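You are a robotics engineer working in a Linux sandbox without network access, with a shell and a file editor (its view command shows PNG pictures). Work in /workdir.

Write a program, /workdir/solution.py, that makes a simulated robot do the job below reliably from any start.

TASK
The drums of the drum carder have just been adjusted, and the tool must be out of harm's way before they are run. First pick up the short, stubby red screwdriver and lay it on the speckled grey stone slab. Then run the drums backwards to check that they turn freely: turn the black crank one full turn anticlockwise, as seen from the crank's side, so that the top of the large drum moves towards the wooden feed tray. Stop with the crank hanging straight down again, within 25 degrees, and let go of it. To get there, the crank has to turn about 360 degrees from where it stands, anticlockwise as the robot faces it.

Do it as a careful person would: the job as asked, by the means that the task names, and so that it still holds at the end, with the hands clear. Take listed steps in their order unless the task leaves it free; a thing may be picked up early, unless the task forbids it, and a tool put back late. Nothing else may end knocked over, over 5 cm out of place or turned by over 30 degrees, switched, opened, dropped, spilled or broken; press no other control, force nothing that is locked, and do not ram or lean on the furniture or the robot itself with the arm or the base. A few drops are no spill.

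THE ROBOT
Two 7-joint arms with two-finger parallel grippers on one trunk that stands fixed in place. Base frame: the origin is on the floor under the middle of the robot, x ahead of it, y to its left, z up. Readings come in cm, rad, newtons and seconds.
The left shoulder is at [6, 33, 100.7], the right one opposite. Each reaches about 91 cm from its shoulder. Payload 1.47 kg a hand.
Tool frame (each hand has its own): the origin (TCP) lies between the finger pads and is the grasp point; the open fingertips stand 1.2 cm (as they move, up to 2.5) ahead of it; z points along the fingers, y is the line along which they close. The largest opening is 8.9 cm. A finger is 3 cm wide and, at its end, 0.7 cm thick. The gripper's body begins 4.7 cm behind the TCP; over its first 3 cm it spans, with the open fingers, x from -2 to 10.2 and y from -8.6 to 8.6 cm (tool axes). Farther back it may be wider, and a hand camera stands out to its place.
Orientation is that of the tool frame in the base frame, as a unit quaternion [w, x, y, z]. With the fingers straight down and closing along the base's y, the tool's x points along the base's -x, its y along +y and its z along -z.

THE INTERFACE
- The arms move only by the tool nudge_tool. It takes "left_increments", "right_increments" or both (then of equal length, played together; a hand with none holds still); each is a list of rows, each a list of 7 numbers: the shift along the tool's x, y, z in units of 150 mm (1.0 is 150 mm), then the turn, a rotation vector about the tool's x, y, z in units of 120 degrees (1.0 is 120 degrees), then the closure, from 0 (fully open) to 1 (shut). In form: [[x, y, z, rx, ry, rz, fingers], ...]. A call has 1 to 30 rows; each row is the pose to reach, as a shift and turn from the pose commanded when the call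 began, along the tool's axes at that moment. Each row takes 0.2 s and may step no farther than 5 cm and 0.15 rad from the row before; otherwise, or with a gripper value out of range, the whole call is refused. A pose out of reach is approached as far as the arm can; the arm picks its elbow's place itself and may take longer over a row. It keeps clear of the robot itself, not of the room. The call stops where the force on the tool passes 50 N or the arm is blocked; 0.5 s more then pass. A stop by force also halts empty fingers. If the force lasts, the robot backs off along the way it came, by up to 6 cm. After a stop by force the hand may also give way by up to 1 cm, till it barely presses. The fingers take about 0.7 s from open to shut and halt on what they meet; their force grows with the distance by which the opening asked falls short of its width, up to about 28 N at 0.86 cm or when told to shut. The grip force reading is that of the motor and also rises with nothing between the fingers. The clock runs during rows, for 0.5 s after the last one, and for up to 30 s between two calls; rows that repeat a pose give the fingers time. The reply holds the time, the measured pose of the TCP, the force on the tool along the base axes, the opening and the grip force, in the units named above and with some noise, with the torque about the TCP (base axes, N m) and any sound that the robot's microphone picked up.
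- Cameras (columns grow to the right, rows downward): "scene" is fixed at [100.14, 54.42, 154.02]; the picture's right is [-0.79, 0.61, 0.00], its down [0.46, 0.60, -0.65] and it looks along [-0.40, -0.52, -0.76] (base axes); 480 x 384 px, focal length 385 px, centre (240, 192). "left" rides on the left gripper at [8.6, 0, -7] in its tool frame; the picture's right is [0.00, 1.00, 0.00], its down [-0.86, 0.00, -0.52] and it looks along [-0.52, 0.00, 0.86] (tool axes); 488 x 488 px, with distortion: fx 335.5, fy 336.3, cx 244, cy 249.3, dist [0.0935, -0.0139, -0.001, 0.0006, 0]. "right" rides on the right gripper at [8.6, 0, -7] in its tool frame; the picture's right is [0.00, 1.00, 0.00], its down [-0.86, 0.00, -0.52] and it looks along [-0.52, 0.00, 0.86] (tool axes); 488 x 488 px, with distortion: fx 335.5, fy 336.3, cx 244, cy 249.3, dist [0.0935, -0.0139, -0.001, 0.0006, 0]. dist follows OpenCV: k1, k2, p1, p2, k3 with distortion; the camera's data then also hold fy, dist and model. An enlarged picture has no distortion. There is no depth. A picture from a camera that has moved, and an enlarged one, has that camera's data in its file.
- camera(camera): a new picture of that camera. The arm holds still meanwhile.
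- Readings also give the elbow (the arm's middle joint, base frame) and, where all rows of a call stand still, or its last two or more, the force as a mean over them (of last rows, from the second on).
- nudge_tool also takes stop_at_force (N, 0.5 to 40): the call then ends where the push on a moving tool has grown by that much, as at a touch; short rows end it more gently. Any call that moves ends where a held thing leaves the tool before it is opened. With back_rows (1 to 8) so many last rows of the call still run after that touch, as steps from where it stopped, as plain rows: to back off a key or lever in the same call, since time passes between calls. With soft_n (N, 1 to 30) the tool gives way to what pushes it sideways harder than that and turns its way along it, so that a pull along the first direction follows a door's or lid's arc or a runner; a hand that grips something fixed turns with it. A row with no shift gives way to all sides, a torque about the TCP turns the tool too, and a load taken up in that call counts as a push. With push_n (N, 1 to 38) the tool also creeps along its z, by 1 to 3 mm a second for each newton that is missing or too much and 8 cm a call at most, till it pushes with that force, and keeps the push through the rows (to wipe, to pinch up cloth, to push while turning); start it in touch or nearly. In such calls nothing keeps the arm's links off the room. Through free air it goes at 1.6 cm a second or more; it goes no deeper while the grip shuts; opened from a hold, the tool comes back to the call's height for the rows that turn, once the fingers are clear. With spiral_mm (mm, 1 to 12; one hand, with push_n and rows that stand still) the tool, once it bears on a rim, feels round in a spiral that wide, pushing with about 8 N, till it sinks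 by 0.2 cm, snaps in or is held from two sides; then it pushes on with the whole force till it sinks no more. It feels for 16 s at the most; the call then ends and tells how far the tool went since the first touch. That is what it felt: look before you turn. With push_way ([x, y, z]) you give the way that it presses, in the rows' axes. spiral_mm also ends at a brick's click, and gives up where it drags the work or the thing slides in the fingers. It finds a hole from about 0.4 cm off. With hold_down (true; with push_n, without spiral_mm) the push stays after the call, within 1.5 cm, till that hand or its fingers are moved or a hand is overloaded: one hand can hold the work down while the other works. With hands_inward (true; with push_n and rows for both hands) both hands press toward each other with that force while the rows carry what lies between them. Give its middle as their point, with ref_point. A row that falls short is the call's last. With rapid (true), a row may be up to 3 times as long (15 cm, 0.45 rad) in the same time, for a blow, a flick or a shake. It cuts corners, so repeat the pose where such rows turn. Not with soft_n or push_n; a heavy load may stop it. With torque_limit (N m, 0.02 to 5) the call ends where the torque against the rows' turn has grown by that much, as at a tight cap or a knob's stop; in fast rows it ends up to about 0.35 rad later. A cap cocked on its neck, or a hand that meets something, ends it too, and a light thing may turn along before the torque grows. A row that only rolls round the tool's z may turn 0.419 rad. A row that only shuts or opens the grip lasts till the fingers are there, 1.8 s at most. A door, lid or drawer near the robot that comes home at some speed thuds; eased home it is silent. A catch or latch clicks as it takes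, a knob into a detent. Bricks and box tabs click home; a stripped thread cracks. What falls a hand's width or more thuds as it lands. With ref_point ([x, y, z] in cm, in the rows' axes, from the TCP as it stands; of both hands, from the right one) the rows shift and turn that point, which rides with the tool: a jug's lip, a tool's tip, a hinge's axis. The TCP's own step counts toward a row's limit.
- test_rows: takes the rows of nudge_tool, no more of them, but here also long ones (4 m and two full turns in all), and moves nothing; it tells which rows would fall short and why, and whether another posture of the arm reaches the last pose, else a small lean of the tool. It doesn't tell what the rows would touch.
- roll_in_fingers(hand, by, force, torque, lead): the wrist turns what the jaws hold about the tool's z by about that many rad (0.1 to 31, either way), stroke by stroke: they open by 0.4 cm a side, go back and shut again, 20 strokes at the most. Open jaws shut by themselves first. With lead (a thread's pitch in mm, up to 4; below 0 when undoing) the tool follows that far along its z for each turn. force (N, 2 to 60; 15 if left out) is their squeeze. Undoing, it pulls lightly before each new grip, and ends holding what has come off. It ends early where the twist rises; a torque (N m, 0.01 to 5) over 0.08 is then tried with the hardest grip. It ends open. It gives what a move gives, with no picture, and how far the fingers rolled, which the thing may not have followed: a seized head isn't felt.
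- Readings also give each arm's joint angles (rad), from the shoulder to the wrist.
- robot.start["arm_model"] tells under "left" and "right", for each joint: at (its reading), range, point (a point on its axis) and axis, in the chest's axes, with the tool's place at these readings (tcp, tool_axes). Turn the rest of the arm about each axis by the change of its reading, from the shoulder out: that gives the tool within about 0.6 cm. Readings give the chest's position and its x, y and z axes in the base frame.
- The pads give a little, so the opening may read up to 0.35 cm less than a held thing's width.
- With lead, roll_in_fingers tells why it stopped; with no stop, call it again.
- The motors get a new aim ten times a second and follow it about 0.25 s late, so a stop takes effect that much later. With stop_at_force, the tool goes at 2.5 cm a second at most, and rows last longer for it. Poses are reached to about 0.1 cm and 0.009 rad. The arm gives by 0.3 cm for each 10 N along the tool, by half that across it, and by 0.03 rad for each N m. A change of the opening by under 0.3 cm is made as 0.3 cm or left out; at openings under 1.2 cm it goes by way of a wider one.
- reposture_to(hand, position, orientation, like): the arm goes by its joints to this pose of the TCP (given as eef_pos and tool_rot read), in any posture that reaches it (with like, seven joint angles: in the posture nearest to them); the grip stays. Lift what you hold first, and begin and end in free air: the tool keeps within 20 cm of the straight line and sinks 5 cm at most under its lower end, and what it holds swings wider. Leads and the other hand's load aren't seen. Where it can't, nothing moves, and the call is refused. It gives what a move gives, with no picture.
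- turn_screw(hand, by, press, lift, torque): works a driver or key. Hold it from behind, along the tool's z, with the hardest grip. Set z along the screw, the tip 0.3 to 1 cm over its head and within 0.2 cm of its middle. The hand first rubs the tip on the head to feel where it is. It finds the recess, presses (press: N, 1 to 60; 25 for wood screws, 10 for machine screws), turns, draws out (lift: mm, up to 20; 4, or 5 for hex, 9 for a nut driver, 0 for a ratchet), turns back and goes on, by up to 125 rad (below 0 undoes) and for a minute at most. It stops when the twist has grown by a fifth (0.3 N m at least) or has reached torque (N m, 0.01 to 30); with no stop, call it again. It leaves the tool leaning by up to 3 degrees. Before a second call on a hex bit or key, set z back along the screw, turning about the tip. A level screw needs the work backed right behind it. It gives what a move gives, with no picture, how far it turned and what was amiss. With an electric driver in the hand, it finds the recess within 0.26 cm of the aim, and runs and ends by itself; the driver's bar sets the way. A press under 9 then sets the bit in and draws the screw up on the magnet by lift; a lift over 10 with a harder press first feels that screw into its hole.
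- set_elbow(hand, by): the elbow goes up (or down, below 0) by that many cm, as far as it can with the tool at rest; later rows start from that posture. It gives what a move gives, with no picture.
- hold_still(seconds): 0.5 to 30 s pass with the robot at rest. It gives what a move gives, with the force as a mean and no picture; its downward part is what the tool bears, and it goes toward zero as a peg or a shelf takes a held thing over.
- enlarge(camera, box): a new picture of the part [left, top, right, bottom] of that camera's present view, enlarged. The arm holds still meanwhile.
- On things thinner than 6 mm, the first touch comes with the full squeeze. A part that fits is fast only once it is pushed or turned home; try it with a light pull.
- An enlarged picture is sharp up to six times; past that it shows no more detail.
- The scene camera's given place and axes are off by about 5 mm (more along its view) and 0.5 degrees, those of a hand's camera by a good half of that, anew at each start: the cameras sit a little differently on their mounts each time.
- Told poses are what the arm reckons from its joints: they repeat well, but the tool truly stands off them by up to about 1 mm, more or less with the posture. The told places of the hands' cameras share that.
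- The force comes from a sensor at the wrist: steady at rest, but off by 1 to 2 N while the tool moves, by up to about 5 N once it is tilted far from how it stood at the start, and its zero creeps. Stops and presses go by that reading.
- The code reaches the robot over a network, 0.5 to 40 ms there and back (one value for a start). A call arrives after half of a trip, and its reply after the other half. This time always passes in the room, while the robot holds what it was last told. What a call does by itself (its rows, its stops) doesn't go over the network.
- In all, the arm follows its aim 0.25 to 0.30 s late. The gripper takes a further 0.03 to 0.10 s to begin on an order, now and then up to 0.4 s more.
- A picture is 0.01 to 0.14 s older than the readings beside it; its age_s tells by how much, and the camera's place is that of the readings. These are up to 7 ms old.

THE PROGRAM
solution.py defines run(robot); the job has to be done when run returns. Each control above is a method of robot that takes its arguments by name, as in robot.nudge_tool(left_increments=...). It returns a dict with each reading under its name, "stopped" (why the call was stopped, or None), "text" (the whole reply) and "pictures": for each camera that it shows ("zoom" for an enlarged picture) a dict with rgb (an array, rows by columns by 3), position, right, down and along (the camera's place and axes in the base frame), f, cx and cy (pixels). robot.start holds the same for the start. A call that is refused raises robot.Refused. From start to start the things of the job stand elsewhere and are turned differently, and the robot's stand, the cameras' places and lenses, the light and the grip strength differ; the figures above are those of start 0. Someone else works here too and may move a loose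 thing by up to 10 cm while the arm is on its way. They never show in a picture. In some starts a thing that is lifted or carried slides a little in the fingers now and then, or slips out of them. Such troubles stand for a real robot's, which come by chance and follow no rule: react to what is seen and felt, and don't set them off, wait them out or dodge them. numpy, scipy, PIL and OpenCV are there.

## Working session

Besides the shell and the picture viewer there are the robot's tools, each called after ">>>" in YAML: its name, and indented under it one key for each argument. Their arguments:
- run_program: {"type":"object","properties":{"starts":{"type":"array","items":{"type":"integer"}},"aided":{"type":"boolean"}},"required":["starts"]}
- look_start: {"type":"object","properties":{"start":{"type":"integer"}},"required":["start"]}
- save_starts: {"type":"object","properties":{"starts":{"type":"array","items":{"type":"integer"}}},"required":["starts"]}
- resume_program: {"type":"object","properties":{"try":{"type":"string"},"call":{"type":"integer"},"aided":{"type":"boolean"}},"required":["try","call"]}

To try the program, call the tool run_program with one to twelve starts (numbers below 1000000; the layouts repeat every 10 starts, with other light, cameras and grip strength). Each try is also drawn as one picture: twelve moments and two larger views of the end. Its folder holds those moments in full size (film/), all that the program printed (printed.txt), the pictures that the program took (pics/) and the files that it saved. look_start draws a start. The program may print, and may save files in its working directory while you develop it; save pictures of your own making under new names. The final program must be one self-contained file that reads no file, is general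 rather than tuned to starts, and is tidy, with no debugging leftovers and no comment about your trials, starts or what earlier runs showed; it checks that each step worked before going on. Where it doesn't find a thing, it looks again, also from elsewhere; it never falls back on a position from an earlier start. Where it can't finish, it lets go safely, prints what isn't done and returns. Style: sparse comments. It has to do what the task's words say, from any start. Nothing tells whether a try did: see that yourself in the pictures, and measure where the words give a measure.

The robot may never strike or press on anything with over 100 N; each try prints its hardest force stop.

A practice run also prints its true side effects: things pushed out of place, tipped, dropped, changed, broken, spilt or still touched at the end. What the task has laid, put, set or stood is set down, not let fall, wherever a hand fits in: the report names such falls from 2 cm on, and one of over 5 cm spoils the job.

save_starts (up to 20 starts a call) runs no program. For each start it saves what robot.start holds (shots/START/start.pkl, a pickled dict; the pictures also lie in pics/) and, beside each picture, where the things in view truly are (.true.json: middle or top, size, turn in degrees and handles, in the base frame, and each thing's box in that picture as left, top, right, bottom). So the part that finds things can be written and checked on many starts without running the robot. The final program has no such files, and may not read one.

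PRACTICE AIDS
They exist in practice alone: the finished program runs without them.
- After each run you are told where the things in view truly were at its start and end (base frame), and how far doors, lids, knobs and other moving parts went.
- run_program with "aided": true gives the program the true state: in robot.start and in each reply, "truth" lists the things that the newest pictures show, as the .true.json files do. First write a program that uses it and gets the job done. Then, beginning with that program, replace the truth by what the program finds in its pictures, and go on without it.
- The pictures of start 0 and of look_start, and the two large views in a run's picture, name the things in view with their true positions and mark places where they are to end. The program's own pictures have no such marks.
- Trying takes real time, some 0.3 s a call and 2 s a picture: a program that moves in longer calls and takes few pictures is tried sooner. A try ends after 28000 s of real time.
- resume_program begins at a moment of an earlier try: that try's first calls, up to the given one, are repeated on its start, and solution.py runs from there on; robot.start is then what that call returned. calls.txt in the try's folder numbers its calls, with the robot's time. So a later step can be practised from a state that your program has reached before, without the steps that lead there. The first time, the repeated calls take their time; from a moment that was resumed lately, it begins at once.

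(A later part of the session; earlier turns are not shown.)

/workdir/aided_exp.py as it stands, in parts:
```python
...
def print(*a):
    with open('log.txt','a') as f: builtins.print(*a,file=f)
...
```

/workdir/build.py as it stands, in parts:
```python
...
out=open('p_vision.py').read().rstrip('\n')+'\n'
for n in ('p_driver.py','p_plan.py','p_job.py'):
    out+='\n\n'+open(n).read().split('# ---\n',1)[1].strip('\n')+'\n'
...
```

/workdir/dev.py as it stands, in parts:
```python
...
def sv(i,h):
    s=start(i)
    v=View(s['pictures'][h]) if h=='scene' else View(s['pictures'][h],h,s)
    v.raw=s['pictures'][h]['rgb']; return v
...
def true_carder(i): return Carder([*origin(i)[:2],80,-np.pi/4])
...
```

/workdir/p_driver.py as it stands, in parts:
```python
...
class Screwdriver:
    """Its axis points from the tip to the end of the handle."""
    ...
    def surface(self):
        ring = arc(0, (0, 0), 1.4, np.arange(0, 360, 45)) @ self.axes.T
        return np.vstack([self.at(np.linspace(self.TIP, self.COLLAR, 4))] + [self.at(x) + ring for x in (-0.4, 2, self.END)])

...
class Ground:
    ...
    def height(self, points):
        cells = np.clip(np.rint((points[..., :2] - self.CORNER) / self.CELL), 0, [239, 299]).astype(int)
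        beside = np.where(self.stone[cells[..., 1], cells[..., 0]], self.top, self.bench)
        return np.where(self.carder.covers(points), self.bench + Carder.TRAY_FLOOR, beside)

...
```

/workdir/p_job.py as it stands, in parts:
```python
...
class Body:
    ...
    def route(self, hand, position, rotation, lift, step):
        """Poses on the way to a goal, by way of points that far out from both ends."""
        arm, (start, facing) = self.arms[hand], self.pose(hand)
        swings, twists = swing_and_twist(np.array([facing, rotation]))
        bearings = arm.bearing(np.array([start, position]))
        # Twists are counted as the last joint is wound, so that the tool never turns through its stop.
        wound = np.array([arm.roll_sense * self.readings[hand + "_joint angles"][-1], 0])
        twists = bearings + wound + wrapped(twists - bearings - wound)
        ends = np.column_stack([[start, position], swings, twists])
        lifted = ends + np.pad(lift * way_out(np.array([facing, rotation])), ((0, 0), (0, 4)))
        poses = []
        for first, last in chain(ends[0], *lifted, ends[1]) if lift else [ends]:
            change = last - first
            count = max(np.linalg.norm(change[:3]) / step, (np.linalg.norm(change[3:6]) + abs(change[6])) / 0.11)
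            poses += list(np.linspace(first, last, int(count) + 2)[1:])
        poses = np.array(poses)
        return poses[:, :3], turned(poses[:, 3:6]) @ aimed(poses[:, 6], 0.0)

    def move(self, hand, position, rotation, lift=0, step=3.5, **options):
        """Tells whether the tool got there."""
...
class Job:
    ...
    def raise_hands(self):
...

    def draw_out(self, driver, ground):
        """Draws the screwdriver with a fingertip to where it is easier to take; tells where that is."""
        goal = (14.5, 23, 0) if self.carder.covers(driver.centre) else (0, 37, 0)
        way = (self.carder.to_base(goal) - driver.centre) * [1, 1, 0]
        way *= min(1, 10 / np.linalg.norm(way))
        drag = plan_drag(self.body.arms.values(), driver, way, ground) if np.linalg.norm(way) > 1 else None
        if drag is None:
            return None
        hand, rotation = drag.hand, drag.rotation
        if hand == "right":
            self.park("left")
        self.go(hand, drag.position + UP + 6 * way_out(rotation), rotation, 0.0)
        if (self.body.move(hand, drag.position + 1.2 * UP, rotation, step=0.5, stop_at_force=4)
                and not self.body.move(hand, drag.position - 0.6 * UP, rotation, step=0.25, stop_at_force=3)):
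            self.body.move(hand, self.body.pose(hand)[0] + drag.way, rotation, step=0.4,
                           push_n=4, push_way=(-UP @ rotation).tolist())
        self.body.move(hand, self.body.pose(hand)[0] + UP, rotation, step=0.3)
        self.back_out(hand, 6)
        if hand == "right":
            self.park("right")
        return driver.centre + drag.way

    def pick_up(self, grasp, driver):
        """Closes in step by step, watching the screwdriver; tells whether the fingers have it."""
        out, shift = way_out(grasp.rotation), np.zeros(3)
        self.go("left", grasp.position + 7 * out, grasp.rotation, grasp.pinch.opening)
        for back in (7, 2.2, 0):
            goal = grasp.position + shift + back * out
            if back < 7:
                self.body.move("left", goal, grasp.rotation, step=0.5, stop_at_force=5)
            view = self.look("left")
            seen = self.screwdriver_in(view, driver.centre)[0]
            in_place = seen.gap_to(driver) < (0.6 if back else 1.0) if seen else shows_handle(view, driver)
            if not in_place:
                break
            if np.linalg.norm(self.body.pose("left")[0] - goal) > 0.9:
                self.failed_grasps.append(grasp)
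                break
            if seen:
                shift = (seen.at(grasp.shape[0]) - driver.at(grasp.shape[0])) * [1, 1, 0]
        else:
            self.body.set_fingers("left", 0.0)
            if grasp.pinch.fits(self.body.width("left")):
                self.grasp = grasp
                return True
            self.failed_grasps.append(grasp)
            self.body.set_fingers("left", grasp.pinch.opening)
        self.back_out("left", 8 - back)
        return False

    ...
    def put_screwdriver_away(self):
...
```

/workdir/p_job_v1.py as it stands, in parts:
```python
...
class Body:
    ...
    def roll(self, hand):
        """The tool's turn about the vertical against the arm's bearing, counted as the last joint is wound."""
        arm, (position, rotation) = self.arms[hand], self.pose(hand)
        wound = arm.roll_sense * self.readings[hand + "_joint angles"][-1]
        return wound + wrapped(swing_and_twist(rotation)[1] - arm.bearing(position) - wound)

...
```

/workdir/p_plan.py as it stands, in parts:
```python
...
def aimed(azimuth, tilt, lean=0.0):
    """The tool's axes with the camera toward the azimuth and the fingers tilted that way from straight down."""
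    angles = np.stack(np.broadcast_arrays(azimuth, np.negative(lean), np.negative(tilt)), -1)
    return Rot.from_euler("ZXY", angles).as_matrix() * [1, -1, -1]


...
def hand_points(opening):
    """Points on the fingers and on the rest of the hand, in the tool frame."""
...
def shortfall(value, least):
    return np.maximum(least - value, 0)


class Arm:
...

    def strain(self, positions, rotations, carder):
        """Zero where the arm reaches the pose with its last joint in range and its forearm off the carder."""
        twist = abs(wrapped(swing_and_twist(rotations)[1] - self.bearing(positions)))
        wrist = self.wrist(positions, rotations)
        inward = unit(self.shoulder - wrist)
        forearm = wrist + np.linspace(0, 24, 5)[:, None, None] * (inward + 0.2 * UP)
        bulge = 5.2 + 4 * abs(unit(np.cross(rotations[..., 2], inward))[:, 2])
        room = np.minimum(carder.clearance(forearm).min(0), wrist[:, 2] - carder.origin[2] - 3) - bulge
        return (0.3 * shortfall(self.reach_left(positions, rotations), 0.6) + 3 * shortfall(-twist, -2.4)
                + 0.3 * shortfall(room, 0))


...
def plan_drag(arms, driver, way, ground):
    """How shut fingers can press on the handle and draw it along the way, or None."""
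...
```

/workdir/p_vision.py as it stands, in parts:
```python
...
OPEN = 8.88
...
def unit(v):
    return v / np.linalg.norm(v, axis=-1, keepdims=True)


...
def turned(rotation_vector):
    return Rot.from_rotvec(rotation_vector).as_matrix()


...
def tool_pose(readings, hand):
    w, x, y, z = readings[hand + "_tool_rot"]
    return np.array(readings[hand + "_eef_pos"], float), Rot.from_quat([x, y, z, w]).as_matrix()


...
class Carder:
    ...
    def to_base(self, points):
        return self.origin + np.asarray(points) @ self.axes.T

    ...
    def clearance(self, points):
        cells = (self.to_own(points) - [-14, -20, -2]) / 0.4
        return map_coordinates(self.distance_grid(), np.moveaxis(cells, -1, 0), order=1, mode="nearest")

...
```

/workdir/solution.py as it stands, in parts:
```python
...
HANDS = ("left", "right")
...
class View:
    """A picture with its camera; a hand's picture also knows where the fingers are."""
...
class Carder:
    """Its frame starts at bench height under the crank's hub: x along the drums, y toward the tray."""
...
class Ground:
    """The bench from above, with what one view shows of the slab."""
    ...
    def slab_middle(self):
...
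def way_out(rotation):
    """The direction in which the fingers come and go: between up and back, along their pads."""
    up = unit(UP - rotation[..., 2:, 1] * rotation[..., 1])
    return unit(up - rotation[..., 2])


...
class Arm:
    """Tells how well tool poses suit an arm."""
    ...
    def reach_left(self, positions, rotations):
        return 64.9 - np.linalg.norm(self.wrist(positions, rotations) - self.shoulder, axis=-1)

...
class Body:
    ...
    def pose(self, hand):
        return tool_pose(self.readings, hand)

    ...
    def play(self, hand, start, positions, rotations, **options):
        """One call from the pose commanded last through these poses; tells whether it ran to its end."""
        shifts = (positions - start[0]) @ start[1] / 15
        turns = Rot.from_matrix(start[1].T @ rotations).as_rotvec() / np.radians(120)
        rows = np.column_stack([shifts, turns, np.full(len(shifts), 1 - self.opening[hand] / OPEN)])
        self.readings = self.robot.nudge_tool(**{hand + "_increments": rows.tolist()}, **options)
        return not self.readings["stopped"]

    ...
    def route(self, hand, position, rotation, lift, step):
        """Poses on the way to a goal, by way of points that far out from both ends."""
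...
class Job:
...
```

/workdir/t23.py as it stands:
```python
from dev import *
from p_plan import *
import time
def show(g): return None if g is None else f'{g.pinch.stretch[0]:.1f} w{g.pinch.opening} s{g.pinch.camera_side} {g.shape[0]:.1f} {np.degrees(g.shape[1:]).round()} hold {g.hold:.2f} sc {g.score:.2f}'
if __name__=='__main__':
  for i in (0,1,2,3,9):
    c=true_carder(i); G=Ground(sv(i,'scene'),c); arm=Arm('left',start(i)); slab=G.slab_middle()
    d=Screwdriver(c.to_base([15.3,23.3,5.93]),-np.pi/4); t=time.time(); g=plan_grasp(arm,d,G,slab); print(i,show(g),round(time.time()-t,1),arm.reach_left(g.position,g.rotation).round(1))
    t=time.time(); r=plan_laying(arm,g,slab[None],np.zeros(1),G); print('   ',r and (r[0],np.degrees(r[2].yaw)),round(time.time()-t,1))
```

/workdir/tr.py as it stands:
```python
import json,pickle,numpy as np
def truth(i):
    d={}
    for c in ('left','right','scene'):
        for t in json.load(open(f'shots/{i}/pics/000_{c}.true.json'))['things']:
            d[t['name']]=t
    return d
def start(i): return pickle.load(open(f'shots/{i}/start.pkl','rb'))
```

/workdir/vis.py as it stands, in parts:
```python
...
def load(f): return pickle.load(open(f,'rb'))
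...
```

View /workdir/runs/014_start206/film.png

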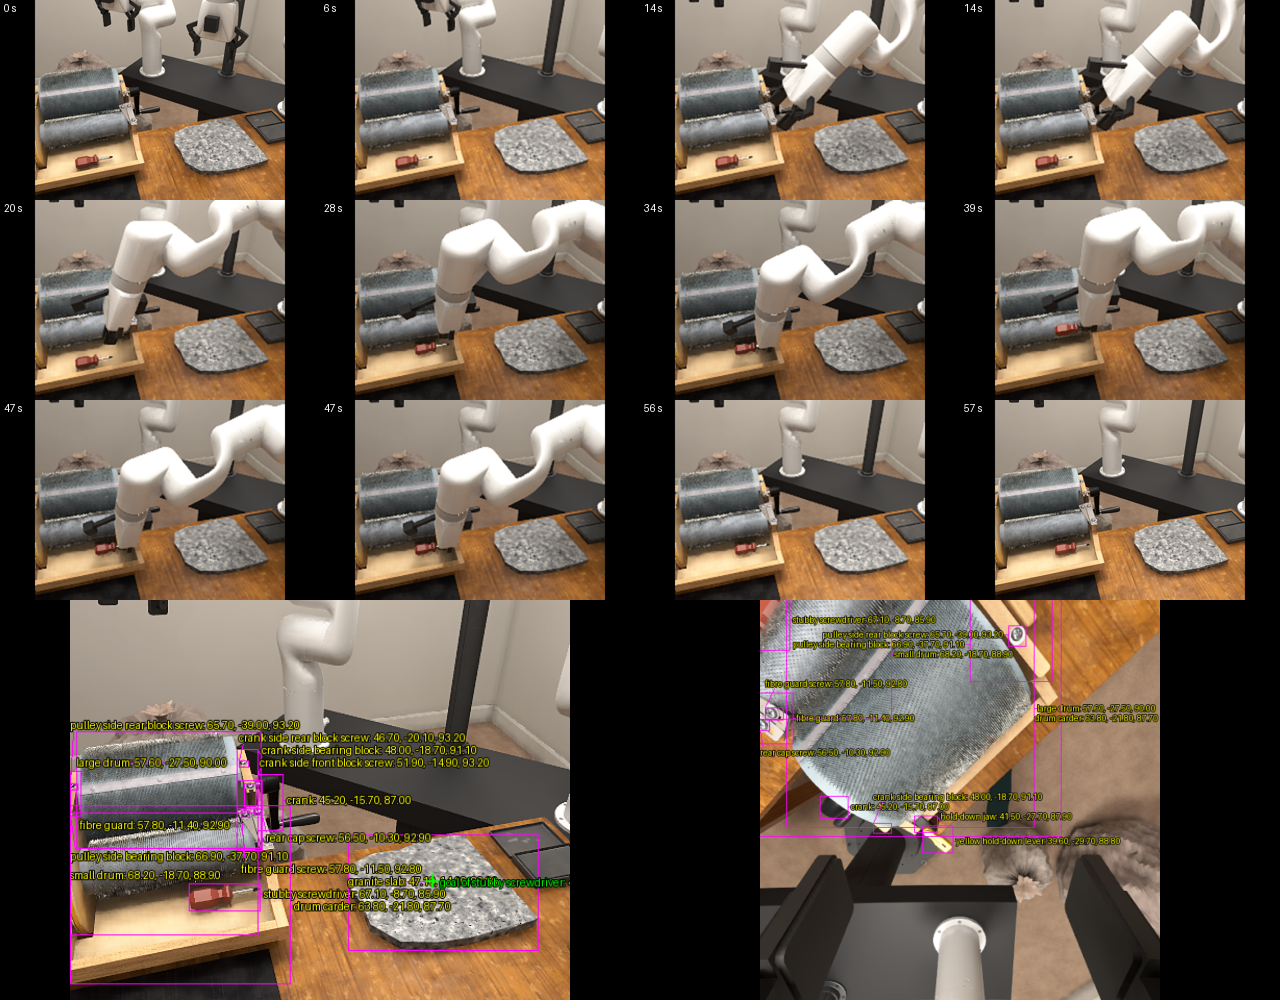

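```bash
cd /workdir && ls runs/014_start206 runs/014_start206/pics | head -40; cat runs/014_start206/calls.txt | cut -c1-260 | head -40; cat exp1.py | head -60; cat kin.py
```

```text
runs/014_start206:
calls.txt
film
film.png
log.txt
pics
printed.txt
solution.py
v01.pkl
v02.pkl
v03.pkl
v04.pkl
v05.pkl
v06.pkl
v07.pkl

runs/014_start206/pics:
000_left.json
000_left.png
000_right.json
000_right.png
000_scene.json
000_scene.png
008_left.json
008_left.png
012_left.json
012_left.png
014_left.json
014_left.png
016_left.json
016_left.png
019_left.json
019_left.png
021_left.json
021_left.png
023_left.json
023_left.png
1 2.5 s nudge_tool
2 6.0 s reposture_to
3 7.2 s nudge_tool
4 10.8 s reposture_to
5 14.2 s nudge_tool
6 14.2 s camera
7 18.2 s nudge_tool
8 19.8 s nudge_tool
9 19.8 s camera
10 22.4 s nudge_tool
11 22.4 s camera
12 23.8 s nudge_tool
13 23.9 s camera
14 27.6 s nudge_tool
15 27.6 s camera
16 30.4 s nudge_tool
17 30.4 s camera
18 32.1 s nudge_tool
19 32.1 s camera
20 33.7 s nudge_tool
21 34.9 s nudge_tool
22 36.1 s nudge_tool
23 37.0 s nudge_tool
24 38.0 s nudge_tool
25 38.7 s nudge_tool
26 39.5 s nudge_tool
27 40.3 s nudge_tool
28 43.6 s nudge_tool
29 47.3 s nudge_tool
30 48.7 s nudge_tool
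31 50.3 s nudge_tool
32 52.1 s nudge_tool
33 56.3 s nudge_tool
34 57.1 s nudge_tool

def _resume(robot, start, view):
    st = pickle.load(open(f'/workdir/shots/{start}/start.pkl','rb')); o = pickle.load(open('/workdir/'+view,'rb'))
    class R:
        def __getattr__(s, n): return st if n == 'start' else getattr(robot, n)
    job = Job(R()); job.carder = Carder(o['place']); job.mounts = o['mounts']; job.body.readings = o['last']
    job.body.opening = {h: o['last'][h+'_width'] for h in HANDS}
    job.slab = Ground(View(st['pictures']['scene']), job.carder).slab_middle()
    return job
def run(robot):
    job = _resume(robot, 114, 'runs/010_start114/v04.pkl'); B = job.body; c = job.carder
    near = c.to_base([10,20,6])
    for hand, goal, push in (('left',(15,23),4), ('left',(22,21),4), ('right',(15,23),4), ('left',(15,19.5),0), ('left',(15,23),0)):
        B.opening['left'] = OPEN
        driver, ground = job.find_screwdriver(near, False)
        way = (c.to_base([*goal, 5.93]) - driver.centre) * [1,1,0]
        r = plan_drag(B.arms[hand], driver, way, ground)
        _log('DRAG', hand, _s(driver), r and (c.axes.T @ r[2], r[3], r[4]))
        if r is None: continue
        position, rotation, way = r[:3]
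        if hand == 'right': job.park('left')
        B.opening[hand] = 0.0
        job.go(hand, position + 6*way_out(rotation), rotation); job.look(hand)
        B.move(hand, position + 1*UP, rotation, step=0.5, stop_at_force=4)
        B.move(hand, position - 0.5*UP, rotation, step=0.25, stop_at_force=3); job.look(hand)
        _log('touch', B.pose(hand)[0] - position)
        if push: B.move(hand, B.pose(hand)[0] + way, rotation, step=0.4, push_n=push, push_way=list(-rotation[2]))
        else: B.move(hand, B.pose(hand)[0] + way - 0.08*UP, rotation, step=0.4, stop_at_force=15)
        _log('end', B.pose(hand)[0] - position - way); job.look(hand)
        job.back_out(hand, 7)
        if hand == 'right': job.park('right')
        near = driver.centre + way
    job.find_screwdriver(near, False)
import numpy as np
from scipy.spatial.transform import Rotation as Rot
from scipy.optimize import least_squares
class Arm:
    def __init__(s,start,hand):
        m=start['arm_model'][hand]
        s.at=np.array(m['at']); s.rng=np.array(m['range'])
        C=np.array(start['chest axes']).T; c=np.array(start['chest position'])
        s.pt=np.array(m['point'])@C.T+c; s.ax=np.array(m['axis'])@C.T
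        s.ax/=np.linalg.norm(s.ax,axis=1)[:,None]
        s.tcp=C@m['tcp']+c; s.R=C@np.array(m['tool_axes']).T
    def fk(s,q,full=False):
        R=np.eye(3); t=np.zeros(3); P=[];A=[]
        for p,a,d in zip(s.pt,s.ax,np.array(q)-s.at):
            P.append(R@p+t); A.append(R@a)
            Q=Rot.from_rotvec(a*d).as_matrix()
            t=t+R@(p-Q@p); R=R@Q
        if full: return R@s.tcp+t,R@s.R,np.array(P),np.array(A)
        return R@s.tcp+t,R@s.R
    def ik(s,p,R,q0,it=80):
        q=np.array(q0,float)
        for _ in range(it):
            t,T,P,A=s.fk(q,True)
            e=np.r_[p-t,20*Rot.from_matrix(R@T.T).as_rotvec()]
            if np.linalg.norm(e)<0.01: break
            J=np.vstack([np.cross(A,t-P).T,20*A.T])
            dq=J.T@np.linalg.solve(J@J.T+0.5*np.eye(6),e)
            dq*=min(1,0.3/np.abs(dq).max())
            q=np.clip(q+dq,s.rng[:,0],s.rng[:,1])
        return q,np.linalg.norm(e)
def frame(z,y):
    z=np.array(z,float);z/=np.linalg.norm(z);y=np.array(y,float);y=y-z*(y@z);y/=np.linalg.norm(y)
    return np.column_stack([np.cross(y,z),y,z])
```

```bash
cd /workdir && cp solution.py /tmp/sol_dev.py && cat > exp2.py <<'EOF'

def _resume(robot, start, view):
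    st = pickle.load(open(f'/workdir/shots/{start}/start.pkl','rb')); o = pickle.load(open('/workdir/'+view,'rb'))
    class R:
        def __getattr__(s, n): return st if n == 'start' else getattr(robot, n)
    job = Job(R()); job.carder = Carder(o['place']); job.mounts = o['mounts']; job.body.readings = robot.start
    job.body.opening = {h: robot.start[h+'_width'] for h in HANDS}
    job.slab = Ground(View(st['pictures']['scene']), job.carder).slab_middle()
    return job
def run(robot):
    job = _resume(robot, 206, 'runs/014_start206/v07.pkl'); B = job.body; c = job.carder
    B.opening['left'] = 0.0
    print(robot.start['text'])
    p, R = B.pose('left')
    positions, rotations = B.route('left', np.array([46.21,17.95,88.82]), R, 7, 2)
    n = 12
    shifts = (positions[:n] - p) @ R / 15
    rows = np.column_stack([shifts, np.zeros((n,3)), np.ones(n)]).tolist()
    print(robot.test_rows(left_increments=rows)['text'])
    B.play('left', (p,R), positions[:n], rotations[:n]); print(B.readings['text'])
EOF
cat /tmp/sol_dev.py exp2.py > solution.py; python3 - <<'EOF'
import pickle,numpy as np
s=pickle.load(open('/workdir/shots/6/start.pkl','rb'))
m=s['arm_model']['left']
for k,v in m.items(): print(k,v)
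EOF
```

```text
at [0.85748, -0.29706, -0.20438, 1.81479, -0.05934, 1.61792, -2.48273]
range [[-3.05433, 3.05433], [-2.02458, 2.05949], [-3.05433, 3.05433], [-0.05236, 3.15905], [-3.05433, 3.05433], [-1.65806, 3.10669], [-3.05433, 3.05433]]
point [[6.0, 33.0, 0.0], [6.0, 33.0, 0.0], [0.39, 39.49, 28.02], [4.41, 36.47, 29.52], [31.45, 16.11, 38.86], [31.45, 16.11, 38.86], [37.46, 11.45, 29.16]]
axis [[0.0, 0.0, -1.0], [0.7562, 0.6544, 0.0], [0.1916, -0.2214, -0.9562], [0.6134, 0.7875, -0.0594], [-0.7898, 0.6116, -0.0471], [0.6123, 0.7906, -0.0003], [0.0002, 0.0002, 1.0]]
slides [False, False, False, False, False, False, False]
tcp [37.46, 11.45, 14.18]
tool_axes [[-1.0, 0.0001, 0.0002], [0.0001, 1.0, -0.0002], [-0.0002, -0.0002, -1.0]]
```

>>> save_starts:
  starts: [206]

```text
shots/206: start.pkl, pics/000_scene.true.json, pics/000_right.true.json, pics/000_left.true.json
```

>>> resume_program:
  try: "014_start206"
  call: 21

```text
start 206: the program ran to its end; ended at 37 s after 2 calls; force stops 0; side effects: stubby screwdriver is still touched; picture: runs/016_start206/film.png
truly, at the start (base frame, cm): stubby screwdriver middle [73.2, -9.9, 85.9], turned 135.0 degrees; granite slab middle [47.1, 14.2, 80.8], turned -42.0 degrees; crank middle [45.2, -15.7, 87.0], turned to 0.0 degrees (shut 0.0, open 360.0); crank side rear block screw middle [46.7, -20.1, 93.2], turned to -0.0 degrees (shut 0.0, open 360.0); yellow hold-down lever middle [39.6, -29.7, 88.8], turned to 0.0 degrees (shut 0.0, open 90.0); crank side bearing block middle [48.0, -18.7, 91.1], slid to -0.08 (shut -0.2, open 0.4); hold-down jaw middle [41.5, -27.7, 87.9], slid to -0.01 (shut -0.1, open 0.2); crank side front block screw middle [51.9, -14.9, 93.2],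 turned to -0.0 degrees (shut 0.0, open 360.0); large drum middle [57.6, -27.5, 90.0], turned to 0.0 degrees (shut 0.0, open 360.0); rear cap screw middle [56.5, -10.3, 92.9], turned to -0.0 degrees (shut 0.0, open 360.0); fibre guard middle [57.8, -11.4, 92.9], slid to 0.0 (shut 0.0, open 0.8); fibre guard screw middle [57.8, -11.5, 92.8], turned to -0.0 degrees (shut 0.0, open 360.0); front cap screw middle [61.2, -5.4, 92.9], turned to -0.0 degrees (shut 0.0, open 360.0); crank grip middle [40.5, -12.9, 79.8], turned to 0.0 degrees (shut 0.0, open 360.0); ink pad middle [29.0, 26.9, 80.8], turned 135.0 degrees; pulley side rear block screw middle [65.7, -39.0, 93.2], turned to -0.0 degrees (shut 0.0, open 360.0)
truly, at the end (base frame, cm): stubby screwdriver middle [68.4, -6.8, 93.3], turned 134.0 degrees; granite slab middle [47.1, 14.2, 80.8], turned -42.0 degrees; crank middle [45.2, -15.7, 87.0], turned to 0.0 degrees (shut 0.0, open 360.0); front cap screw middle [61.2, -5.4, 92.9], turned to -0.0 degrees (shut 0.0, open 360.0); fibre guard middle [57.8, -11.4, 92.9], slid to 0.0 (shut 0.0, open 0.8); fibre guard screw middle [57.8, -11.5, 92.8], turned to -0.0 degrees (shut 0.0, open 360.0); rear cap screw middle [56.5, -10.3, 92.9], turned to -0.0 degrees (shut 0.0, open 360.0); small drum middle [68.2, -18.7, 88.9], turned to 0.0 degrees (shut 0.0, open 360.0); drum carder middle [63.8, -21.8, 87.7], turned 135.0 degrees; black sorting board middle [85.0, -5.5, 80.3], turned 135.0 degrees; crank side bearing block middle [48.0, -18.7, 91.1], slid to -0.08 (shut -0.2, open 0.4); large drum middle [57.6, -27.5, 90.0], turned to 0.0 degrees (shut 0.0, open 360.0); pulley side rear block screw middle [65.7, -39.0, 93.2], turned to -0.0 degrees (shut 0.0, open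 360.0); crank grip middle [40.5, -12.9, 79.8], turned to -0.0 degrees (shut 0.0, open 360.0); pulley side bearing block middle [66.9, -37.7, 91.1], slid to 0.01 (shut -0.2, open 0.4); yellow hold-down lever middle [39.6, -29.7, 88.8], turned to 0.0 degrees (shut 0.0, open 90.0)
truly, parts that move: crank turns from 0 (shut) to 360 (open) degrees: 0 at the start, 0 to 0 on the way, 0 at the end; crank side rear block screw turns from 0 (shut) to 360 (open) degrees: -0 at the start, -0 to -0 on the way, -0 at the end; yellow hold-down lever turns from 0 (shut) to 90 (open) degrees: 0 at the start, 0 to 0 on the way, 0 at the end; crank side bearing block slides from -2 (shut) to 4 (open) mm: -0.8 at the start, -0.8 to -0.8 on the way, -0.8 at the end; hold-down jaw slides from -1 (shut) to 2 (open) mm: -0.1 at the start, -0.1 to -0.1 on the way, -0.1 at the end; crank side front block screw turns from 0 (shut) to 360 (open) degrees: -0 at the start, -0 to -0 on the way, -0 at the end; large drum turns from 0 (shut) to 360 (open) degrees: 0 at the start, 0 to 0 on the way, 0 at the end; rear cap screw turns from 0 (shut) to 360 (open) degrees: -0 at the start, -0 to -0 on the way, -0 at the end
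clock: 34.9
left_eef_pos: [65.93, -4.92, 91.52]
left_tool_rot: [0.168, 0.91, -0.379, 0.002]
left_force: [0.6, -0.4, -0.6]
left_moment: [0.07, 0.08, -0.02]
left_width: 0.59
left_gripper_force: 27.3
left_joint angles: [0.403, 0.986, 0.131, 0.75, 0.232, 1.384, -0.354]
left_elbow: [30.81, 21.7, 112.5]
right_eef_pos: [51.99, -32.98, 118.68]
right_tool_rot: [0.001, 0.995, 0.001, 0.1]
right_force: [0.0, 0.0, -0.1]
right_moment: [-0.01, 0.0, -0.01]
right_width: 8.87
right_gripper_force: 0.0
right_joint angles: [0.03, -0.169, -0.023, 1.648, -0.007, 1.463, 0.002]
right_elbow: [6.21, -33.09, 130.48]
left joints allow a turn about the tool's z of: [2.793, -3.491]
chest position: [-0.01, 0.01, 100.71]
chest axes: [[1.0, 0.0, 0.0], [0.0, 1.0, 0.0], [0.0, 0.0, 1.0]]
left hand would fall short: row 3, 4 (row 3: the arm is stretched; short by 1.5 cm and 0.0 rad; another posture of the arm reaches the last pose)
clock: 37.1
left_eef_pos: [66.51, -3.98, 95.18]
left_tool_rot: [0.168, 0.91, -0.379, 0.002]
left_force: [0.7, -0.2, -0.1]
left_moment: [0.06, 0.09, -0.03]
left_width: 0.59
left_gripper_force: 27.1
left_joint angles: [0.4, 1.087, 0.138, 0.463, 0.216, 1.567, -0.323]
left_elbow: [31.79, 21.31, 109.71]
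left hand out of reach, approached as far as the arm can: row 3 (row 3: the arm is stretched; short by 1.5 cm and 0.0 rad)
right_eef_pos: [51.98, -32.98, 118.68]
right_tool_rot: [0.001, 0.995, 0.001, 0.1]
right_force: [0.0, 0.0, -0.1]
right_moment: [0.0, 0.01, -0.01]
right_width: 8.87
right_gripper_force: 0.1
right_joint angles: [0.03, -0.169, -0.023, 1.648, -0.007, 1.463, 0.002]
right_elbow: [6.21, -33.09, 130.48]
left joints allow a turn about the tool's z of: [2.793, -3.316]
chest position: [-0.01, 0.01, 100.71]
chest axes: [[1.0, 0.0, 0.0], [0.0, 1.0, 0.0], [0.0, 0.0, 1.0]]
```

```bash
cd /workdir && cp /tmp/sol_dev.py solution.py; for s in 200 201 209; do echo == $s; grep -n -B4 -A6 "held thing left" runs/014_start$s/log.txt | cut -c1-260; done
python3 - <<'EOF'
import pickle,numpy as np,sys
sys.path.insert(0,'/workdir')
from p_job import *
s=pickle.load(open('/workdir/shots/206/start.pkl','rb'))
a=Arm('left',s)
R=Rot.from_quat([0.91,-0.379,0.002,0.168]).as_matrix()
p=np.array([65.93,-4.92,91.52]); o=way_out(R)
for k in range(5): print(k, p+1.75*k*o, a.reach_left(p+1.75*k*o,R))
EOF
```

```text
== 200
19-view 4 left
20-fit_handle  -> (D[[80.29 -9.89 85.93] own [15.31 23.21  5.93] yaw 314.9 pitch 0.0], 0.14)
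21-   27.6 l n4 [77.49 -6.77 87.97] err 0.02 w 0.6 F [0.3, -0.4, -0.4]  q [0.4 1.1 0.2] 
22-pick_up  -> True
23:   28.8 l n3 [77.03 -5.5  91.72] err 0.13 w 0.0 F [0.3, -0.3, -0.5]  q [0.3 1.  0.2] stopped in row 3 (left hand): the held thing left the tool; the commanded pose is now the measured one
24-   30.2 l n4 [77.   -5.42 91.62] err 0.00 w 0.0 F [0.2, -0.2, -0.3]  q [0.3 1.  0.2] 
25-lay_on_slab RAISED Slipped()
26-   31.7 l n4 [77.   -5.42 91.62] err 0.00 w 1.68 F [0.2, -0.2, -0.2]  q [0.3 1.  0.2] 
27-   33.5 l n6 [ 75.84  -2.27 101.04] err 0.08 w 1.68 F [0.1, -0.3, -0.9]  q [0.3 0.8 0.2] 
28-view 5 left
29-fit_handle  -> (D[[80.07 -9.5  85.93] own [14.87 23.33  5.93] yaw 316.6 pitch 0.0], 0.20)
== 201
50-pick_up  -> True
51-   61.3 l n2 [73.72  4.09 91.65] err 0.08 w 0.65 F [0.2, 0.2, -0.2]  q [0.3 0.9 0.1] 
52-plan_laying  -> ([66.75 40.93 84.69], #, D[[69.27 38.18 82.84] own [-16.38  44.52   2.84] yaw 317.1 pitch 0.0])
53-   lift 2
54:   62.3 l n11 [70.05 23.91 92.08] err 19.84 w 0.0 F [-0.3, 0.4, 0.1]  q [0.3 0.9 0.1] stopped in row 1 (left hand): the held thing left the tool; the commanded pose is now the measured one
55-   63.7 l n4 [73.72  4.44 93.25] err 0.02 w 0.0 F [-0.3, 0.2, 0.3]  q [0.3 0.9 0.1] 
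56-lay_on_slab RAISED Slipped()
57-   65.2 l n4 [73.72  4.44 93.23] err 0.00 w 2.28 F [-0.1, 0.3, 0.2]  q [0.3 0.9 0.1] 
58-   66.8 l n5 [ 73.79   6.49 103.02] err 1.58 w 2.28 F [0.0, 0.2, -0.4]  q [0.3 1.  0.1] 
59-view 10 left
60-fit_handle  -> (D[[75.1   1.48 85.92] own [13.63 22.61  5.93] yaw 324.0 pitch 0.0], 0.14)
== 209
18-view 4 left
19-fit_handle  -> (D[[83.71 -6.37 85.9 ] own [15.33 23.26  5.93] yaw 314.7 pitch 0.0], 0.15)
20-   27.1 l n4 [80.81 -3.29 87.72] err 0.16 w 0.6 F [-1.2, -0.1, 1.8]  q [0.3 1.2 0.2] 
21-pick_up  -> True
22:   28.5 l n3 [80.4  -1.94 91.55] err 0.13 w 0.0 F [-1.4, 0.3, 0.7]  q [0.3 1.1 0.2] stopped in row 3 (left hand): the held thing left the tool; the commanded pose is now the measured one
23-   29.9 l n4 [80.32 -1.94 91.45] err 0.00 w 0.0 F [-1.4, 0.2, 0.6]  q [0.3 1.1 0.2] 
24-lay_on_slab RAISED Slipped()
25-   31.5 l n4 [80.32 -1.94 91.45] err 0.00 w 1.68 F [-1.3, 0.3, 0.7]  q [0.3 1.1 0.2] 
26-   33.4 l n6 [ 79.04   1.2  100.86] err 0.08 w 1.68 F [-1.3, 0.4, 0.5]  q [0.2 0.9 0.2] 
27-view 5 left
28-fit_handle  -> (D[[82.58 -4.38 85.9 ] own [13.13 23.87  5.93] yaw 311.7 pitch 0.0], 0.11)
0 [65.93 -4.92 91.52] 1.0514559205547513
1 [66.23192964 -4.46664168 93.18307087] 0.5927935378977907
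2 [66.53385928 -4.01328336 94.84614174] 0.09011040199051479
3 [66.83578892 -3.55992504 96.50921262] -0.45557774561099507
4 [67.13771856 -3.10656672 98.17228349] -1.0432033069277082
```

```bash
cd /workdir && python3 - <<'EOF'
import re
p=open('p_plan.py').read()
p=p.replace('''    def strain(self, positions, rotations, carder):''','''    def drawn_in(self, positions, rotations):
        """The positions, drawn level toward the shoulder where they lie out of reach."""
        inward = unit((self.shoulder - positions) * [1, 1, 0])
        return positions + 1.15 * inward * shortfall(self.reach_left(positions, rotations), 0.4)[:, None]

    def strain(self, positions, rotations, carder):''')
open('p_plan.py','w').write(p)
j=open('p_job.py').read()
j=j.replace('''        poses = np.array(poses)
        return poses[:, :3], turned(poses[:, 3:6]) @ aimed(poses[:, 6], 0.0)
''','''        poses = np.array(poses)
        rotations = turned(poses[:, 3:6]) @ aimed(poses[:, 6], 0.0)
        return arm.drawn_in(poses[:, :3], rotations), rotations
''')
j=j.replace('''            if np.linalg.norm(self.body.pose("left")[0] - goal) > 0.9:''','''            if back < 7 and np.linalg.norm(self.body.pose("left")[0] - goal) > 0.9:''')
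open('p_job.py','w').write(j)
EOF
cat t28.py | head -50; ls shots | tr '\n' ' '; python3 -c "
import json;print(json.load(open('/workdir/shots/6/pics/000_scene.true.json')))" | cut -c1-1500; nproc
```

```text
import os; os.environ['OMP_NUM_THREADS']='1'; os.environ['OPENBLAS_NUM_THREADS']='1'
from t23 import *
from multiprocessing import Pool
cv2.setNumThreads(1)
def job(x):
    i,a,b=x
    c=true_carder(i); G=Ground(sv(i,'scene'),c); slab=G.slab_middle()
    d=Screwdriver(c.to_base([a,b,5.93]),-np.pi/4); way=c.to_base([14.5,23,5.93])-d.centre
    r=plan_drag([Arm(h,start(i)) for h in HANDS],d,way,G)
    if r: return r.hand[0]+('s' if c.to_own(r.position+2.4*r.rotation[:,2])[2]<6.9 and (c.to_own(r.position)[0]-a)<-4 else ' ')
    return 'p ' if plan_grasp(Arm('left',start(i)),d,G,slab) else '- '
if __name__=='__main__':
  for i in (9,0):
    As=(9.5,20,21.5,23,24,24.8); Bs=(19.2,20.5,22,23.5,25)
    with Pool(2) as p: R=p.map(job,[(i,a,b) for b in Bs for a in As])
    print('L',i,As)
    for k,b in enumerate(Bs): print(b,R[k*6:k*6+6])
0 1 10 11 114 12 13 14 15 16 17 18 19 2 20 206 21 22 23 24 25 26 27 28 29 3 30 31 32 33 34 35 36 37 38 39 4 40 41 42 43 44 45 46 47 48 49 5 50 51 52 53 54 55 56 57 58 59 6 7 8 9 {'time_s': 0.0, 'things': [{'name': 'stubby screwdriver', 'centre': [73.2, -9.9, 85.9], 'size': [9.5, 3.1, 2.7], 'yaw': 135.0, 'tilt': 0, 'foot_top_z': [84.6, 87.3], 'box': [90, 177, 109, 202]}, {'name': 'granite slab', 'centre': [47.1, 14.2, 80.8], 'size': [23.2, 21.1, 1.6], 'yaw': -42.0, 'tilt': 0, 'foot_top_z': [80.0, 81.6], 'box': [104, 260, 269, 384]}, {'name': 'crank', 'centre': [45.2, -15.7, 87.0], 'handles': [[40.5, -12.9, 79.8]], 'moves': 'turns', 'axis': [0.7, -0.71, 0.0], 'pivot': [45.9, -15.6, 90.0], 'now': 0.0, 'shut_open': [0.0, 360.0], 'box': [225, 168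, 252, 226]}, {'name': 'crank side rear block screw', 'centre': [46.7, -20.1, 93.2], 'moves': 'turns', 'axis': [0.0, 0.0, 1.0], 'pivot': [46.7, -20.0, 93.1], 'now': -0.0, 'shut_open': [0.0, 360.0], 'box': [234, 152, 243, 157]}, {'name': 'crank side bearing block', 'centre': [48.0, -18.7, 91.1], 'handles': [[44.4, -22.3, 91.6]], 'moves': 'slides', 'axis': [-0.71, -0.71, 0.0], 'now': -0.08, 'shut_open': [-0.2, 0.4], 'box': [198, 150, 260, 182]}, {'name': 'crank side front block screw', 'centre': [51.9, -14.9, 93.2], 'moves': 'turns', 'axis': [0.0, 0.0, 1.0], 'pivot': [51.9, -14.8, 93.1], 'now': -0.0, 'shut_open': [0.0, 360.0], 'box': [201, 159, 210, 164]}, {'name': 'yellow hold-down lever', 'centre': [39.6, -29.7, 88.8], 'handles': [[38.8, -30.5, 88.9]], 'moves': 'turns', 'axis': [0.0, 0.0, -1.0], 'pivot': [41.0, -28.2, 88.9], 'now': 0.0, 'shut_open': [0.0, 90.0], 'box': [270, 153, 292, 164]}, {'name': 'hold-down ja
2
```

```bash
cd /workdir && cat t23.py | head -30; cat lib0.py | head -40
```

```text
from dev import *
from p_plan import *
import time
def show(g): return None if g is None else f'{g.pinch.stretch[0]:.1f} w{g.pinch.opening} s{g.pinch.camera_side} {g.shape[0]:.1f} {np.degrees(g.shape[1:]).round()} hold {g.hold:.2f} sc {g.score:.2f}'
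if __name__=='__main__':
  for i in (0,1,2,3,9):
    c=true_carder(i); G=Ground(sv(i,'scene'),c); arm=Arm('left',start(i)); slab=G.slab_middle()
    d=Screwdriver(c.to_base([15.3,23.3,5.93]),-np.pi/4); t=time.time(); g=plan_grasp(arm,d,G,slab); print(i,show(g),round(time.time()-t,1),arm.reach_left(g.position,g.rotation).round(1))
    t=time.time(); r=plan_laying(arm,g,slab[None],np.zeros(1),G); print('   ',r and (r[0],np.degrees(r[2].yaw)),round(time.time()-t,1))
import numpy as np, cv2, pickle
from scipy.spatial.transform import Rotation as Rot
UP=np.array([0,0,1.])
def unit(v):
    v=np.array(v,float); return v/np.linalg.norm(v)
def frame(z,y):
    z=unit(z); y=np.array(y,float); y=unit(y-z*(y@z))
    return np.column_stack([np.cross(y,z),y,z])
def quat(R):
    x,y,z,w=Rot.from_matrix(R).as_quat(); return [w,x,y,z]
class Bot:
    def __init__(s,robot):
        s.r=robot; s.last=robot.start; s.grip={'left':0.,'right':0.}; s.n=0
    def pose(s,h):
        w,x,y,z=s.last[h+'_tool_rot']
        return np.array(s.last[h+'_eef_pos']),Rot.from_quat([x,y,z,w]).as_matrix()
    def go(s,h,p=None,R=None,grip=None,step=4.0,turn=0.13,hold=0,**kw):
        p0,R0=s.pose(h)
        p=p0 if p is None else np.array(p,float); R=R0 if R is None else R
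        if grip is not None: s.grip[h]=grip
        d=R0.T@(p-p0); w=Rot.from_matrix(R0.T@R).as_rotvec()
        n=max(1,int(np.ceil(max(np.linalg.norm(d)/step,np.linalg.norm(w)/turn))))
        rows=[list(np.r_[d*k/n/15,w*k/n/np.radians(120),s.grip[h]]) for k in range(1,n+1)]
        rows+=[rows[-1]]*hold
        s.last=s.r.nudge_tool(**{h+'_increments':[[float(v) for v in r] for r in rows]},**kw)
        pp,RR=s.pose(h)
        print('go',h,np.round(p,1),'err',np.round(np.linalg.norm(pp-p),2),np.round(Rot.from_matrix(RR.T@R).magnitude(),3),s.last['stopped'],s.last[h+'_joint angles'],s.last[h+'_width'],s.last[h+'_force'],s.last['clock'])
        return s.last
    def rep(s,h,p,R,like=None):
        kw={} if like is None else {'like':[float(v) for v in like]}
        s.last=s.r.reposture_to(hand=h,position=[float(v) for v in p],orientation=[float(v) for v in quat(R)],**kw)
        print('rep',h,s.last[h+'_eef_pos'],s.last[h+'_joint angles'],s.last['stopped'],s.last['clock'])
    def snap(s,cam,name,box=None):
        o=s.r.camera(camera=cam) if box is None else s.r.enlarge(camera=cam,box=[int(v) for v in box])
        pic=o['pictures'][cam if box is None else 'zoom']
        pickle.dump({'pic':pic,'last':{k:v for k,v in s.last.items() if k not in('pictures',)},'truth':o.get('truth')},open(name+'.pkl','wb'))
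        return pic
def proj(c,P):
    d=np.array(P)-c['position']; z=d@c['along']
    return np.array([c['cx']+c['f']*(d@c['right'])/z,c['cy']+c['f']*(d@c['down'])/z]).T
```

```bash
cd /workdir && cat dev.py | head -30; cat > mock.py <<'EOF'
import os; os.environ['OMP_NUM_THREADS']='1'; os.environ['OPENBLAS_NUM_THREADS']='1'
import sys, pickle
from dev import start, sv, true_carder
import p_job, kin
from p_job import *
from multiprocessing import Pool
cv2.setNumThreads(1)
class Fake:
    class Refused(Exception): pass
    def __init__(s,i):
        s.start=start(i); s.k={h:kin.Arm(s.start,h) for h in HANDS}; s.m={h:Arm(h,s.start) for h in HANDS}
        s.q={h:np.array(s.start[h+'_joint angles']) for h in HANDS}; s.w={h:OPEN for h in HANDS}
        s.p={h:tool_pose(s.start,h) for h in HANDS}; s.c=true_carder(i); s.notes=[]; s.room=9; s.job=None; s.held=0; s.where=''
    def read(s,stopped=None):
        r={'stopped':stopped}
        for h in HANDS:
            r[h+'_eef_pos']=s.p[h][0].tolist(); r[h+'_tool_rot']=np.roll(Rot.from_matrix(s.p[h][1]).as_quat(),1).tolist()
            r[h+'_width']=s.w[h]; r[h+'_joint angles']=s.q[h].tolist()
        return r
    def reposture_to(s,hand,position,orientation,like):
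        R=Rot.from_quat(np.roll(orientation,-1)).as_matrix()
        q,e=s.k[hand].ik(np.array(position),R,like); assert e<0.1
        s.q[hand]=q; s.p[hand]=np.array(position),R; return s.read()
    def nudge_tool(s,left_increments=None,right_increments=None,**o):
        h='left' if left_increments else 'right'; rows=np.array(left_increments or right_increments)
        assert len(rows)<=30
        p0,R0=s.p[h]; last=np.zeros(6)
        for row in rows:
            if np.linalg.norm(row[:3]-last[:3])*15>5 or (Rot.from_rotvec(last[3:6]*2.094).inv()*Rot.from_rotvec(row[3:6]*2.094)).magnitude()>0.15: s.notes.append('REFUSED')
            last=row
        want=(1-rows[-1,6])*OPEN
        s.w[h]=max(want,s.held if h=='left' else 0)
        for row in rows:
            p=p0+R0@row[:3]*15; R=R0@turned(row[3:6]*np.radians(120))
            q,e=s.k[h].ik(p,R,s.q[h],25)
            if s.m[h].reach_left(p,R)<-0.05 or e>0.5:
                s.notes.append(f'short[{s.where} {h[0]} reach {s.m[h].reach_left(p,R):.1f} e {e:.1f} q {q.round(1)}]'); break
            s.q[h]=q; s.p[h]=p,R
            pts=np.vstack(hand_points(round(s.w[h],1)))
            room=s.c.clearance(pts@R.T+p).min()
            if room<-0.05: s.notes.append(f'hit[{s.where} {h[0]} {room:.1f}]')
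            if h=='left' and s.job.grasp:
                g=s.job.grasp; load=(g.held.surface()-g.position)@g.rotation
                room=s.c.clearance(load@R.T+p).min()
                if room<-0.45: s.notes.append(f'loadhit[{s.where} {room:.1f}]')
            if o.get('stop_at_force')==3 and p[2]<s.job.drag.position[2]+0.01: return s.read('touch')
        return s.read()
def trial(x):
    i,a,b,yaw,dslab=x
    F=Fake(i); J=Job(F); F.job=J; c=J.carder=F.c; G=Ground(sv(i,'scene'),c); J.slab=G.slab_middle()+dslab
    z=G.height(c.to_base([a,b,0]))+1.33
    st={'d':Screwdriver(np.r_[c.to_base([a,b,0])[:2],z],np.radians(-45+yaw))}; out=[]
    J.look=lambda *a:None
    def seen(view,near): return st['d'],G
    J.screwdriver_in=seen
    J.find_slab=lambda v:True
    J.lies_on_slab=lambda d,g:True
    class GG(Ground):
        def __init__(s,*a): pass
        def carries(s,*a): return True
    p_job.Ground=GG
    def pd(*a):
        J.drag=r=plan_drag(*a)
        out.append('drag'+(r.hand[0] if r else '-'))
        if r: st['d']=Screwdriver(st['d'].centre+r.way,st['d'].yaw)
        return r
    p_job.plan_drag=pd
    for n in ('draw_out','pick_up','lay_on_slab','release','lift','carry','find_screwdriver','park'):
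        def wrap(n=n,f=getattr(J,n)):
            def g(*a):
                old=F.where; F.where=n
                if n=='release': F.held=0
                if n=='pick_up': F.held=np.mean(a[0].pinch.held); out.append(f'G{a[0].pinch.stretch[0]:.0f} {np.degrees(a[0].shape[1:]).round()} h{a[0].hold:.1f}')
                r=f(*a); F.where=old
                if n=='lay_on_slab': st['d']=Screwdriver(r,0); out.append(f'off {np.linalg.norm((r-J.slab)[:2]):.1f}')
                return r
            setattr(J,n,g)
        wrap()
    try:
        J.raise_hands(); J.put_screwdriver_away(); ok=True
    except Unfinished as e: ok=False; out.append('FAIL '+str(e))
    notes=list(dict.fromkeys(F.notes))
    return ok,notes,f'L{i} a{a:.1f} b{b:.1f} y{yaw:.0f} ds{dslab[:2].round()} '+' '.join(out)+' '+' '.join(notes[:4])
if __name__=='__main__':
    r=np.random.default_rng(int(sys.argv[1])); X=[]
    while len(X)<int(sys.argv[2]):
        d=r.uniform(4,10); t=r.uniform(0,6.283); a,b=15.3+d*np.cos(t),23.3+d*np.sin(t)
        if 9.5<a<24.8 and 19.2<b<25.1: X.append((int(r.integers(10)),a,b,r.uniform(-5,5),np.zeros(3)))
    X[0]=(6,10.2,19.6,-3,np.zeros(3))
    n=0
    with Pool(2) as p:
        for ok,notes,line in p.imap(trial,X):
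            n+=ok
            if notes or not ok or '-v' in sys.argv: print(line,flush=True)
    print(n,'of',len(X))
EOF
time python3 mock.py 0 10 -v
```

```text
from p_vision import *
from vis import load, tile
from tr import *
import functools
def vw(i,n,run='005'):
    o=load(f'runs/{run}_start{i}/{n}.pkl'); h='right' if n[0]=='R' else 'left'
    v=View(o['pic']) if o['pic']['rgb'].shape[0]!=488 else View(o['pic'],h,o['last'])
    v.raw=o['pic']['rgb']; v.truth={t['name']:t for t in o['truth'] or []}; return v
def sv(i,h):
    s=start(i)
    v=View(s['pictures'][h]) if h=='scene' else View(s['pictures'][h],h,s)
    v.raw=s['pictures'][h]['rgb']; return v
def rect(v,o,u,w,ur,vr,s=20,grid=1):
    U,V=np.meshgrid(np.arange(ur[0],ur[1],1/s),np.arange(vr[0],vr[1],1/s))
    m=v.project(np.array(o)+U[...,None]*np.array(u)+V[...,None]*np.array(w)).astype(np.float32)
    im=cv2.remap(v.raw,m,None,cv2.INTER_CUBIC); ov=im.copy()
    for k in np.arange(np.ceil(ur[0]),ur[1],grid):
        x=int(round((k-ur[0])*s)); cv2.line(ov,(x,0),(x,im.shape[0]),(0,255,0) if k%5 else (0,255,255),1)
    for k in np.arange(np.ceil(vr[0]),vr[1],grid):
        y=int(round((k-vr[0])*s)); cv2.line(ov,(0,y),(im.shape[1],y),(0,255,0) if k%5 else (0,255,255),1)
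    im=cv2.addWeighted(im,0.7,ov,0.3,0)
    for k in range(int(np.ceil(ur[0])),int(ur[1])+1):
        if k%5==0: cv2.putText(im,str(k),(int((k-ur[0])*s)+2,12),0,0.45,(0,255,255),1)
    for k in range(int(np.ceil(vr[0])),int(vr[1])+1):
        if k%5==0: cv2.putText(im,str(k),(2,int((k-vr[0])*s)-2),0,0.45,(0,255,255),1)
    return im
def draw(v,E,s=2,col=(0,255,0),im=None):
    if im is None: im=cv2.resize(v.raw,None,fx=s,fy=s,interpolation=cv2.INTER_CUBIC)
    for a,b in E: cv2.line(im,tuple(np.rint((a+.5)*s-.5).astype(int).tolist()),tuple(np.rint((b+.5)*s-.5).astype(int).tolist()),col,1)
    return im
L6 a10.2 b19.6 y-3 ds[0. 0.] G-4 [ 7. 20.  0.] h1.0 off 0.0 hit[pick_up l -0.1]
L8 a22.0 b20.4 y3 ds[0. 0.] dragl G-4 [16.  8. -0.] h0.9 off 0.0 
L5 a17.8 b20.2 y2 ds[0. 0.] dragl G-4 [16.  8. -0.] h0.9 off 0.0 
L0 a18.6 b19.5 y0 ds[0. 0.] dragr G-4 [28.  8.  1.] h0.6 off 0.0 
L2 a20.2 b19.3 y1 ds[0. 0.] dragl G-4 [17.  8.  0.] h0.9 off 0.0 
L2 a17.5 b19.4 y3 ds[0. 0.] dragl G-4 [16.  8. -0.] h0.9 off 0.0 
L0 a19.2 b19.5 y-2 ds[0. 0.] dragr G-4 [28.  8.  3.] h0.5 off 0.0 
L0 a10.6 b24.8 y3 ds[0. 0.] dragl G-4 [28. 10.  0.] h0.6 off 0.0 
L5 a20.4 b25.0 y-3 ds[0. 0.] dragl G-4 [19.  5. -0.] h0.9 off 0.0 
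L4 a11.3 b21.1 y-2 ds[0. 0.] G-4 [13. 11.  3.] h0.9 off 0.0 
10 of 10
real	0m25.161s
user	0m46.975s
sys	0m0.793s
```

```bash
cd /workdir && time python3 mock.py 1 200
```

```text
L6 a10.2 b19.6 y-3 ds[0. 0.] G-4 [ 7. 20.  0.] h1.0 off 0.0 hit[pick_up l -0.1]
L1 a22.5 b24.6 y3 ds[0. 0.] G-4 [63. -0.  0.] h0.9 off 0.0 hit[pick_up l -0.1]
L8 a9.8 b19.8 y2 ds[0. 0.] G-4 [ 3. 20.  0.] h1.2 off 0.0 hit[pick_up l -0.2] hit[pick_up l -0.3] hit[pick_up l -0.4] hit[pick_up l -0.5]
L2 a9.5 b19.8 y3 ds[0. 0.] G-4 [ 6. 35. -0.] h0.5 off 0.0 hit[pick_up l -0.1] hit[pick_up l -0.3] hit[pick_up l -0.2] hit[lift l -0.1]
L9 a22.8 b24.9 y2 ds[0. 0.] drag- FAIL the screwdriver lies where the fingers cannot get at it 
L6 a9.9 b19.5 y-1 ds[0. 0.] G-4 [ 6. 19. -0.] h1.2 off 0.0 hit[pick_up l -0.1] hit[pick_up l -0.2]
L0 a22.9 b24.3 y1 ds[0. 0.] G-4 [64.  0.  0.] h0.8 off 0.0 hit[pick_up l -0.1] hit[lift l -0.1]
L2 a9.9 b19.5 y4 ds[0. 0.] G-4 [ 7. 40. -0.] h0.3 off 0.0 hit[pick_up l -0.2] hit[pick_up l -0.1] hit[lift l -0.1]
L9 a23.4 b23.7 y-2 ds[0. 0.] drag- FAIL the screwdriver lies where the fingers cannot get at it 
198 of 200/workdir/p_job.py:232: RuntimeWarning: divide by zero encountered in scalar divide
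  way *= min(1, 10 / np.linalg.norm(way))

real	6m17.528s
user	12m24.524s
sys	0m1.161s
```

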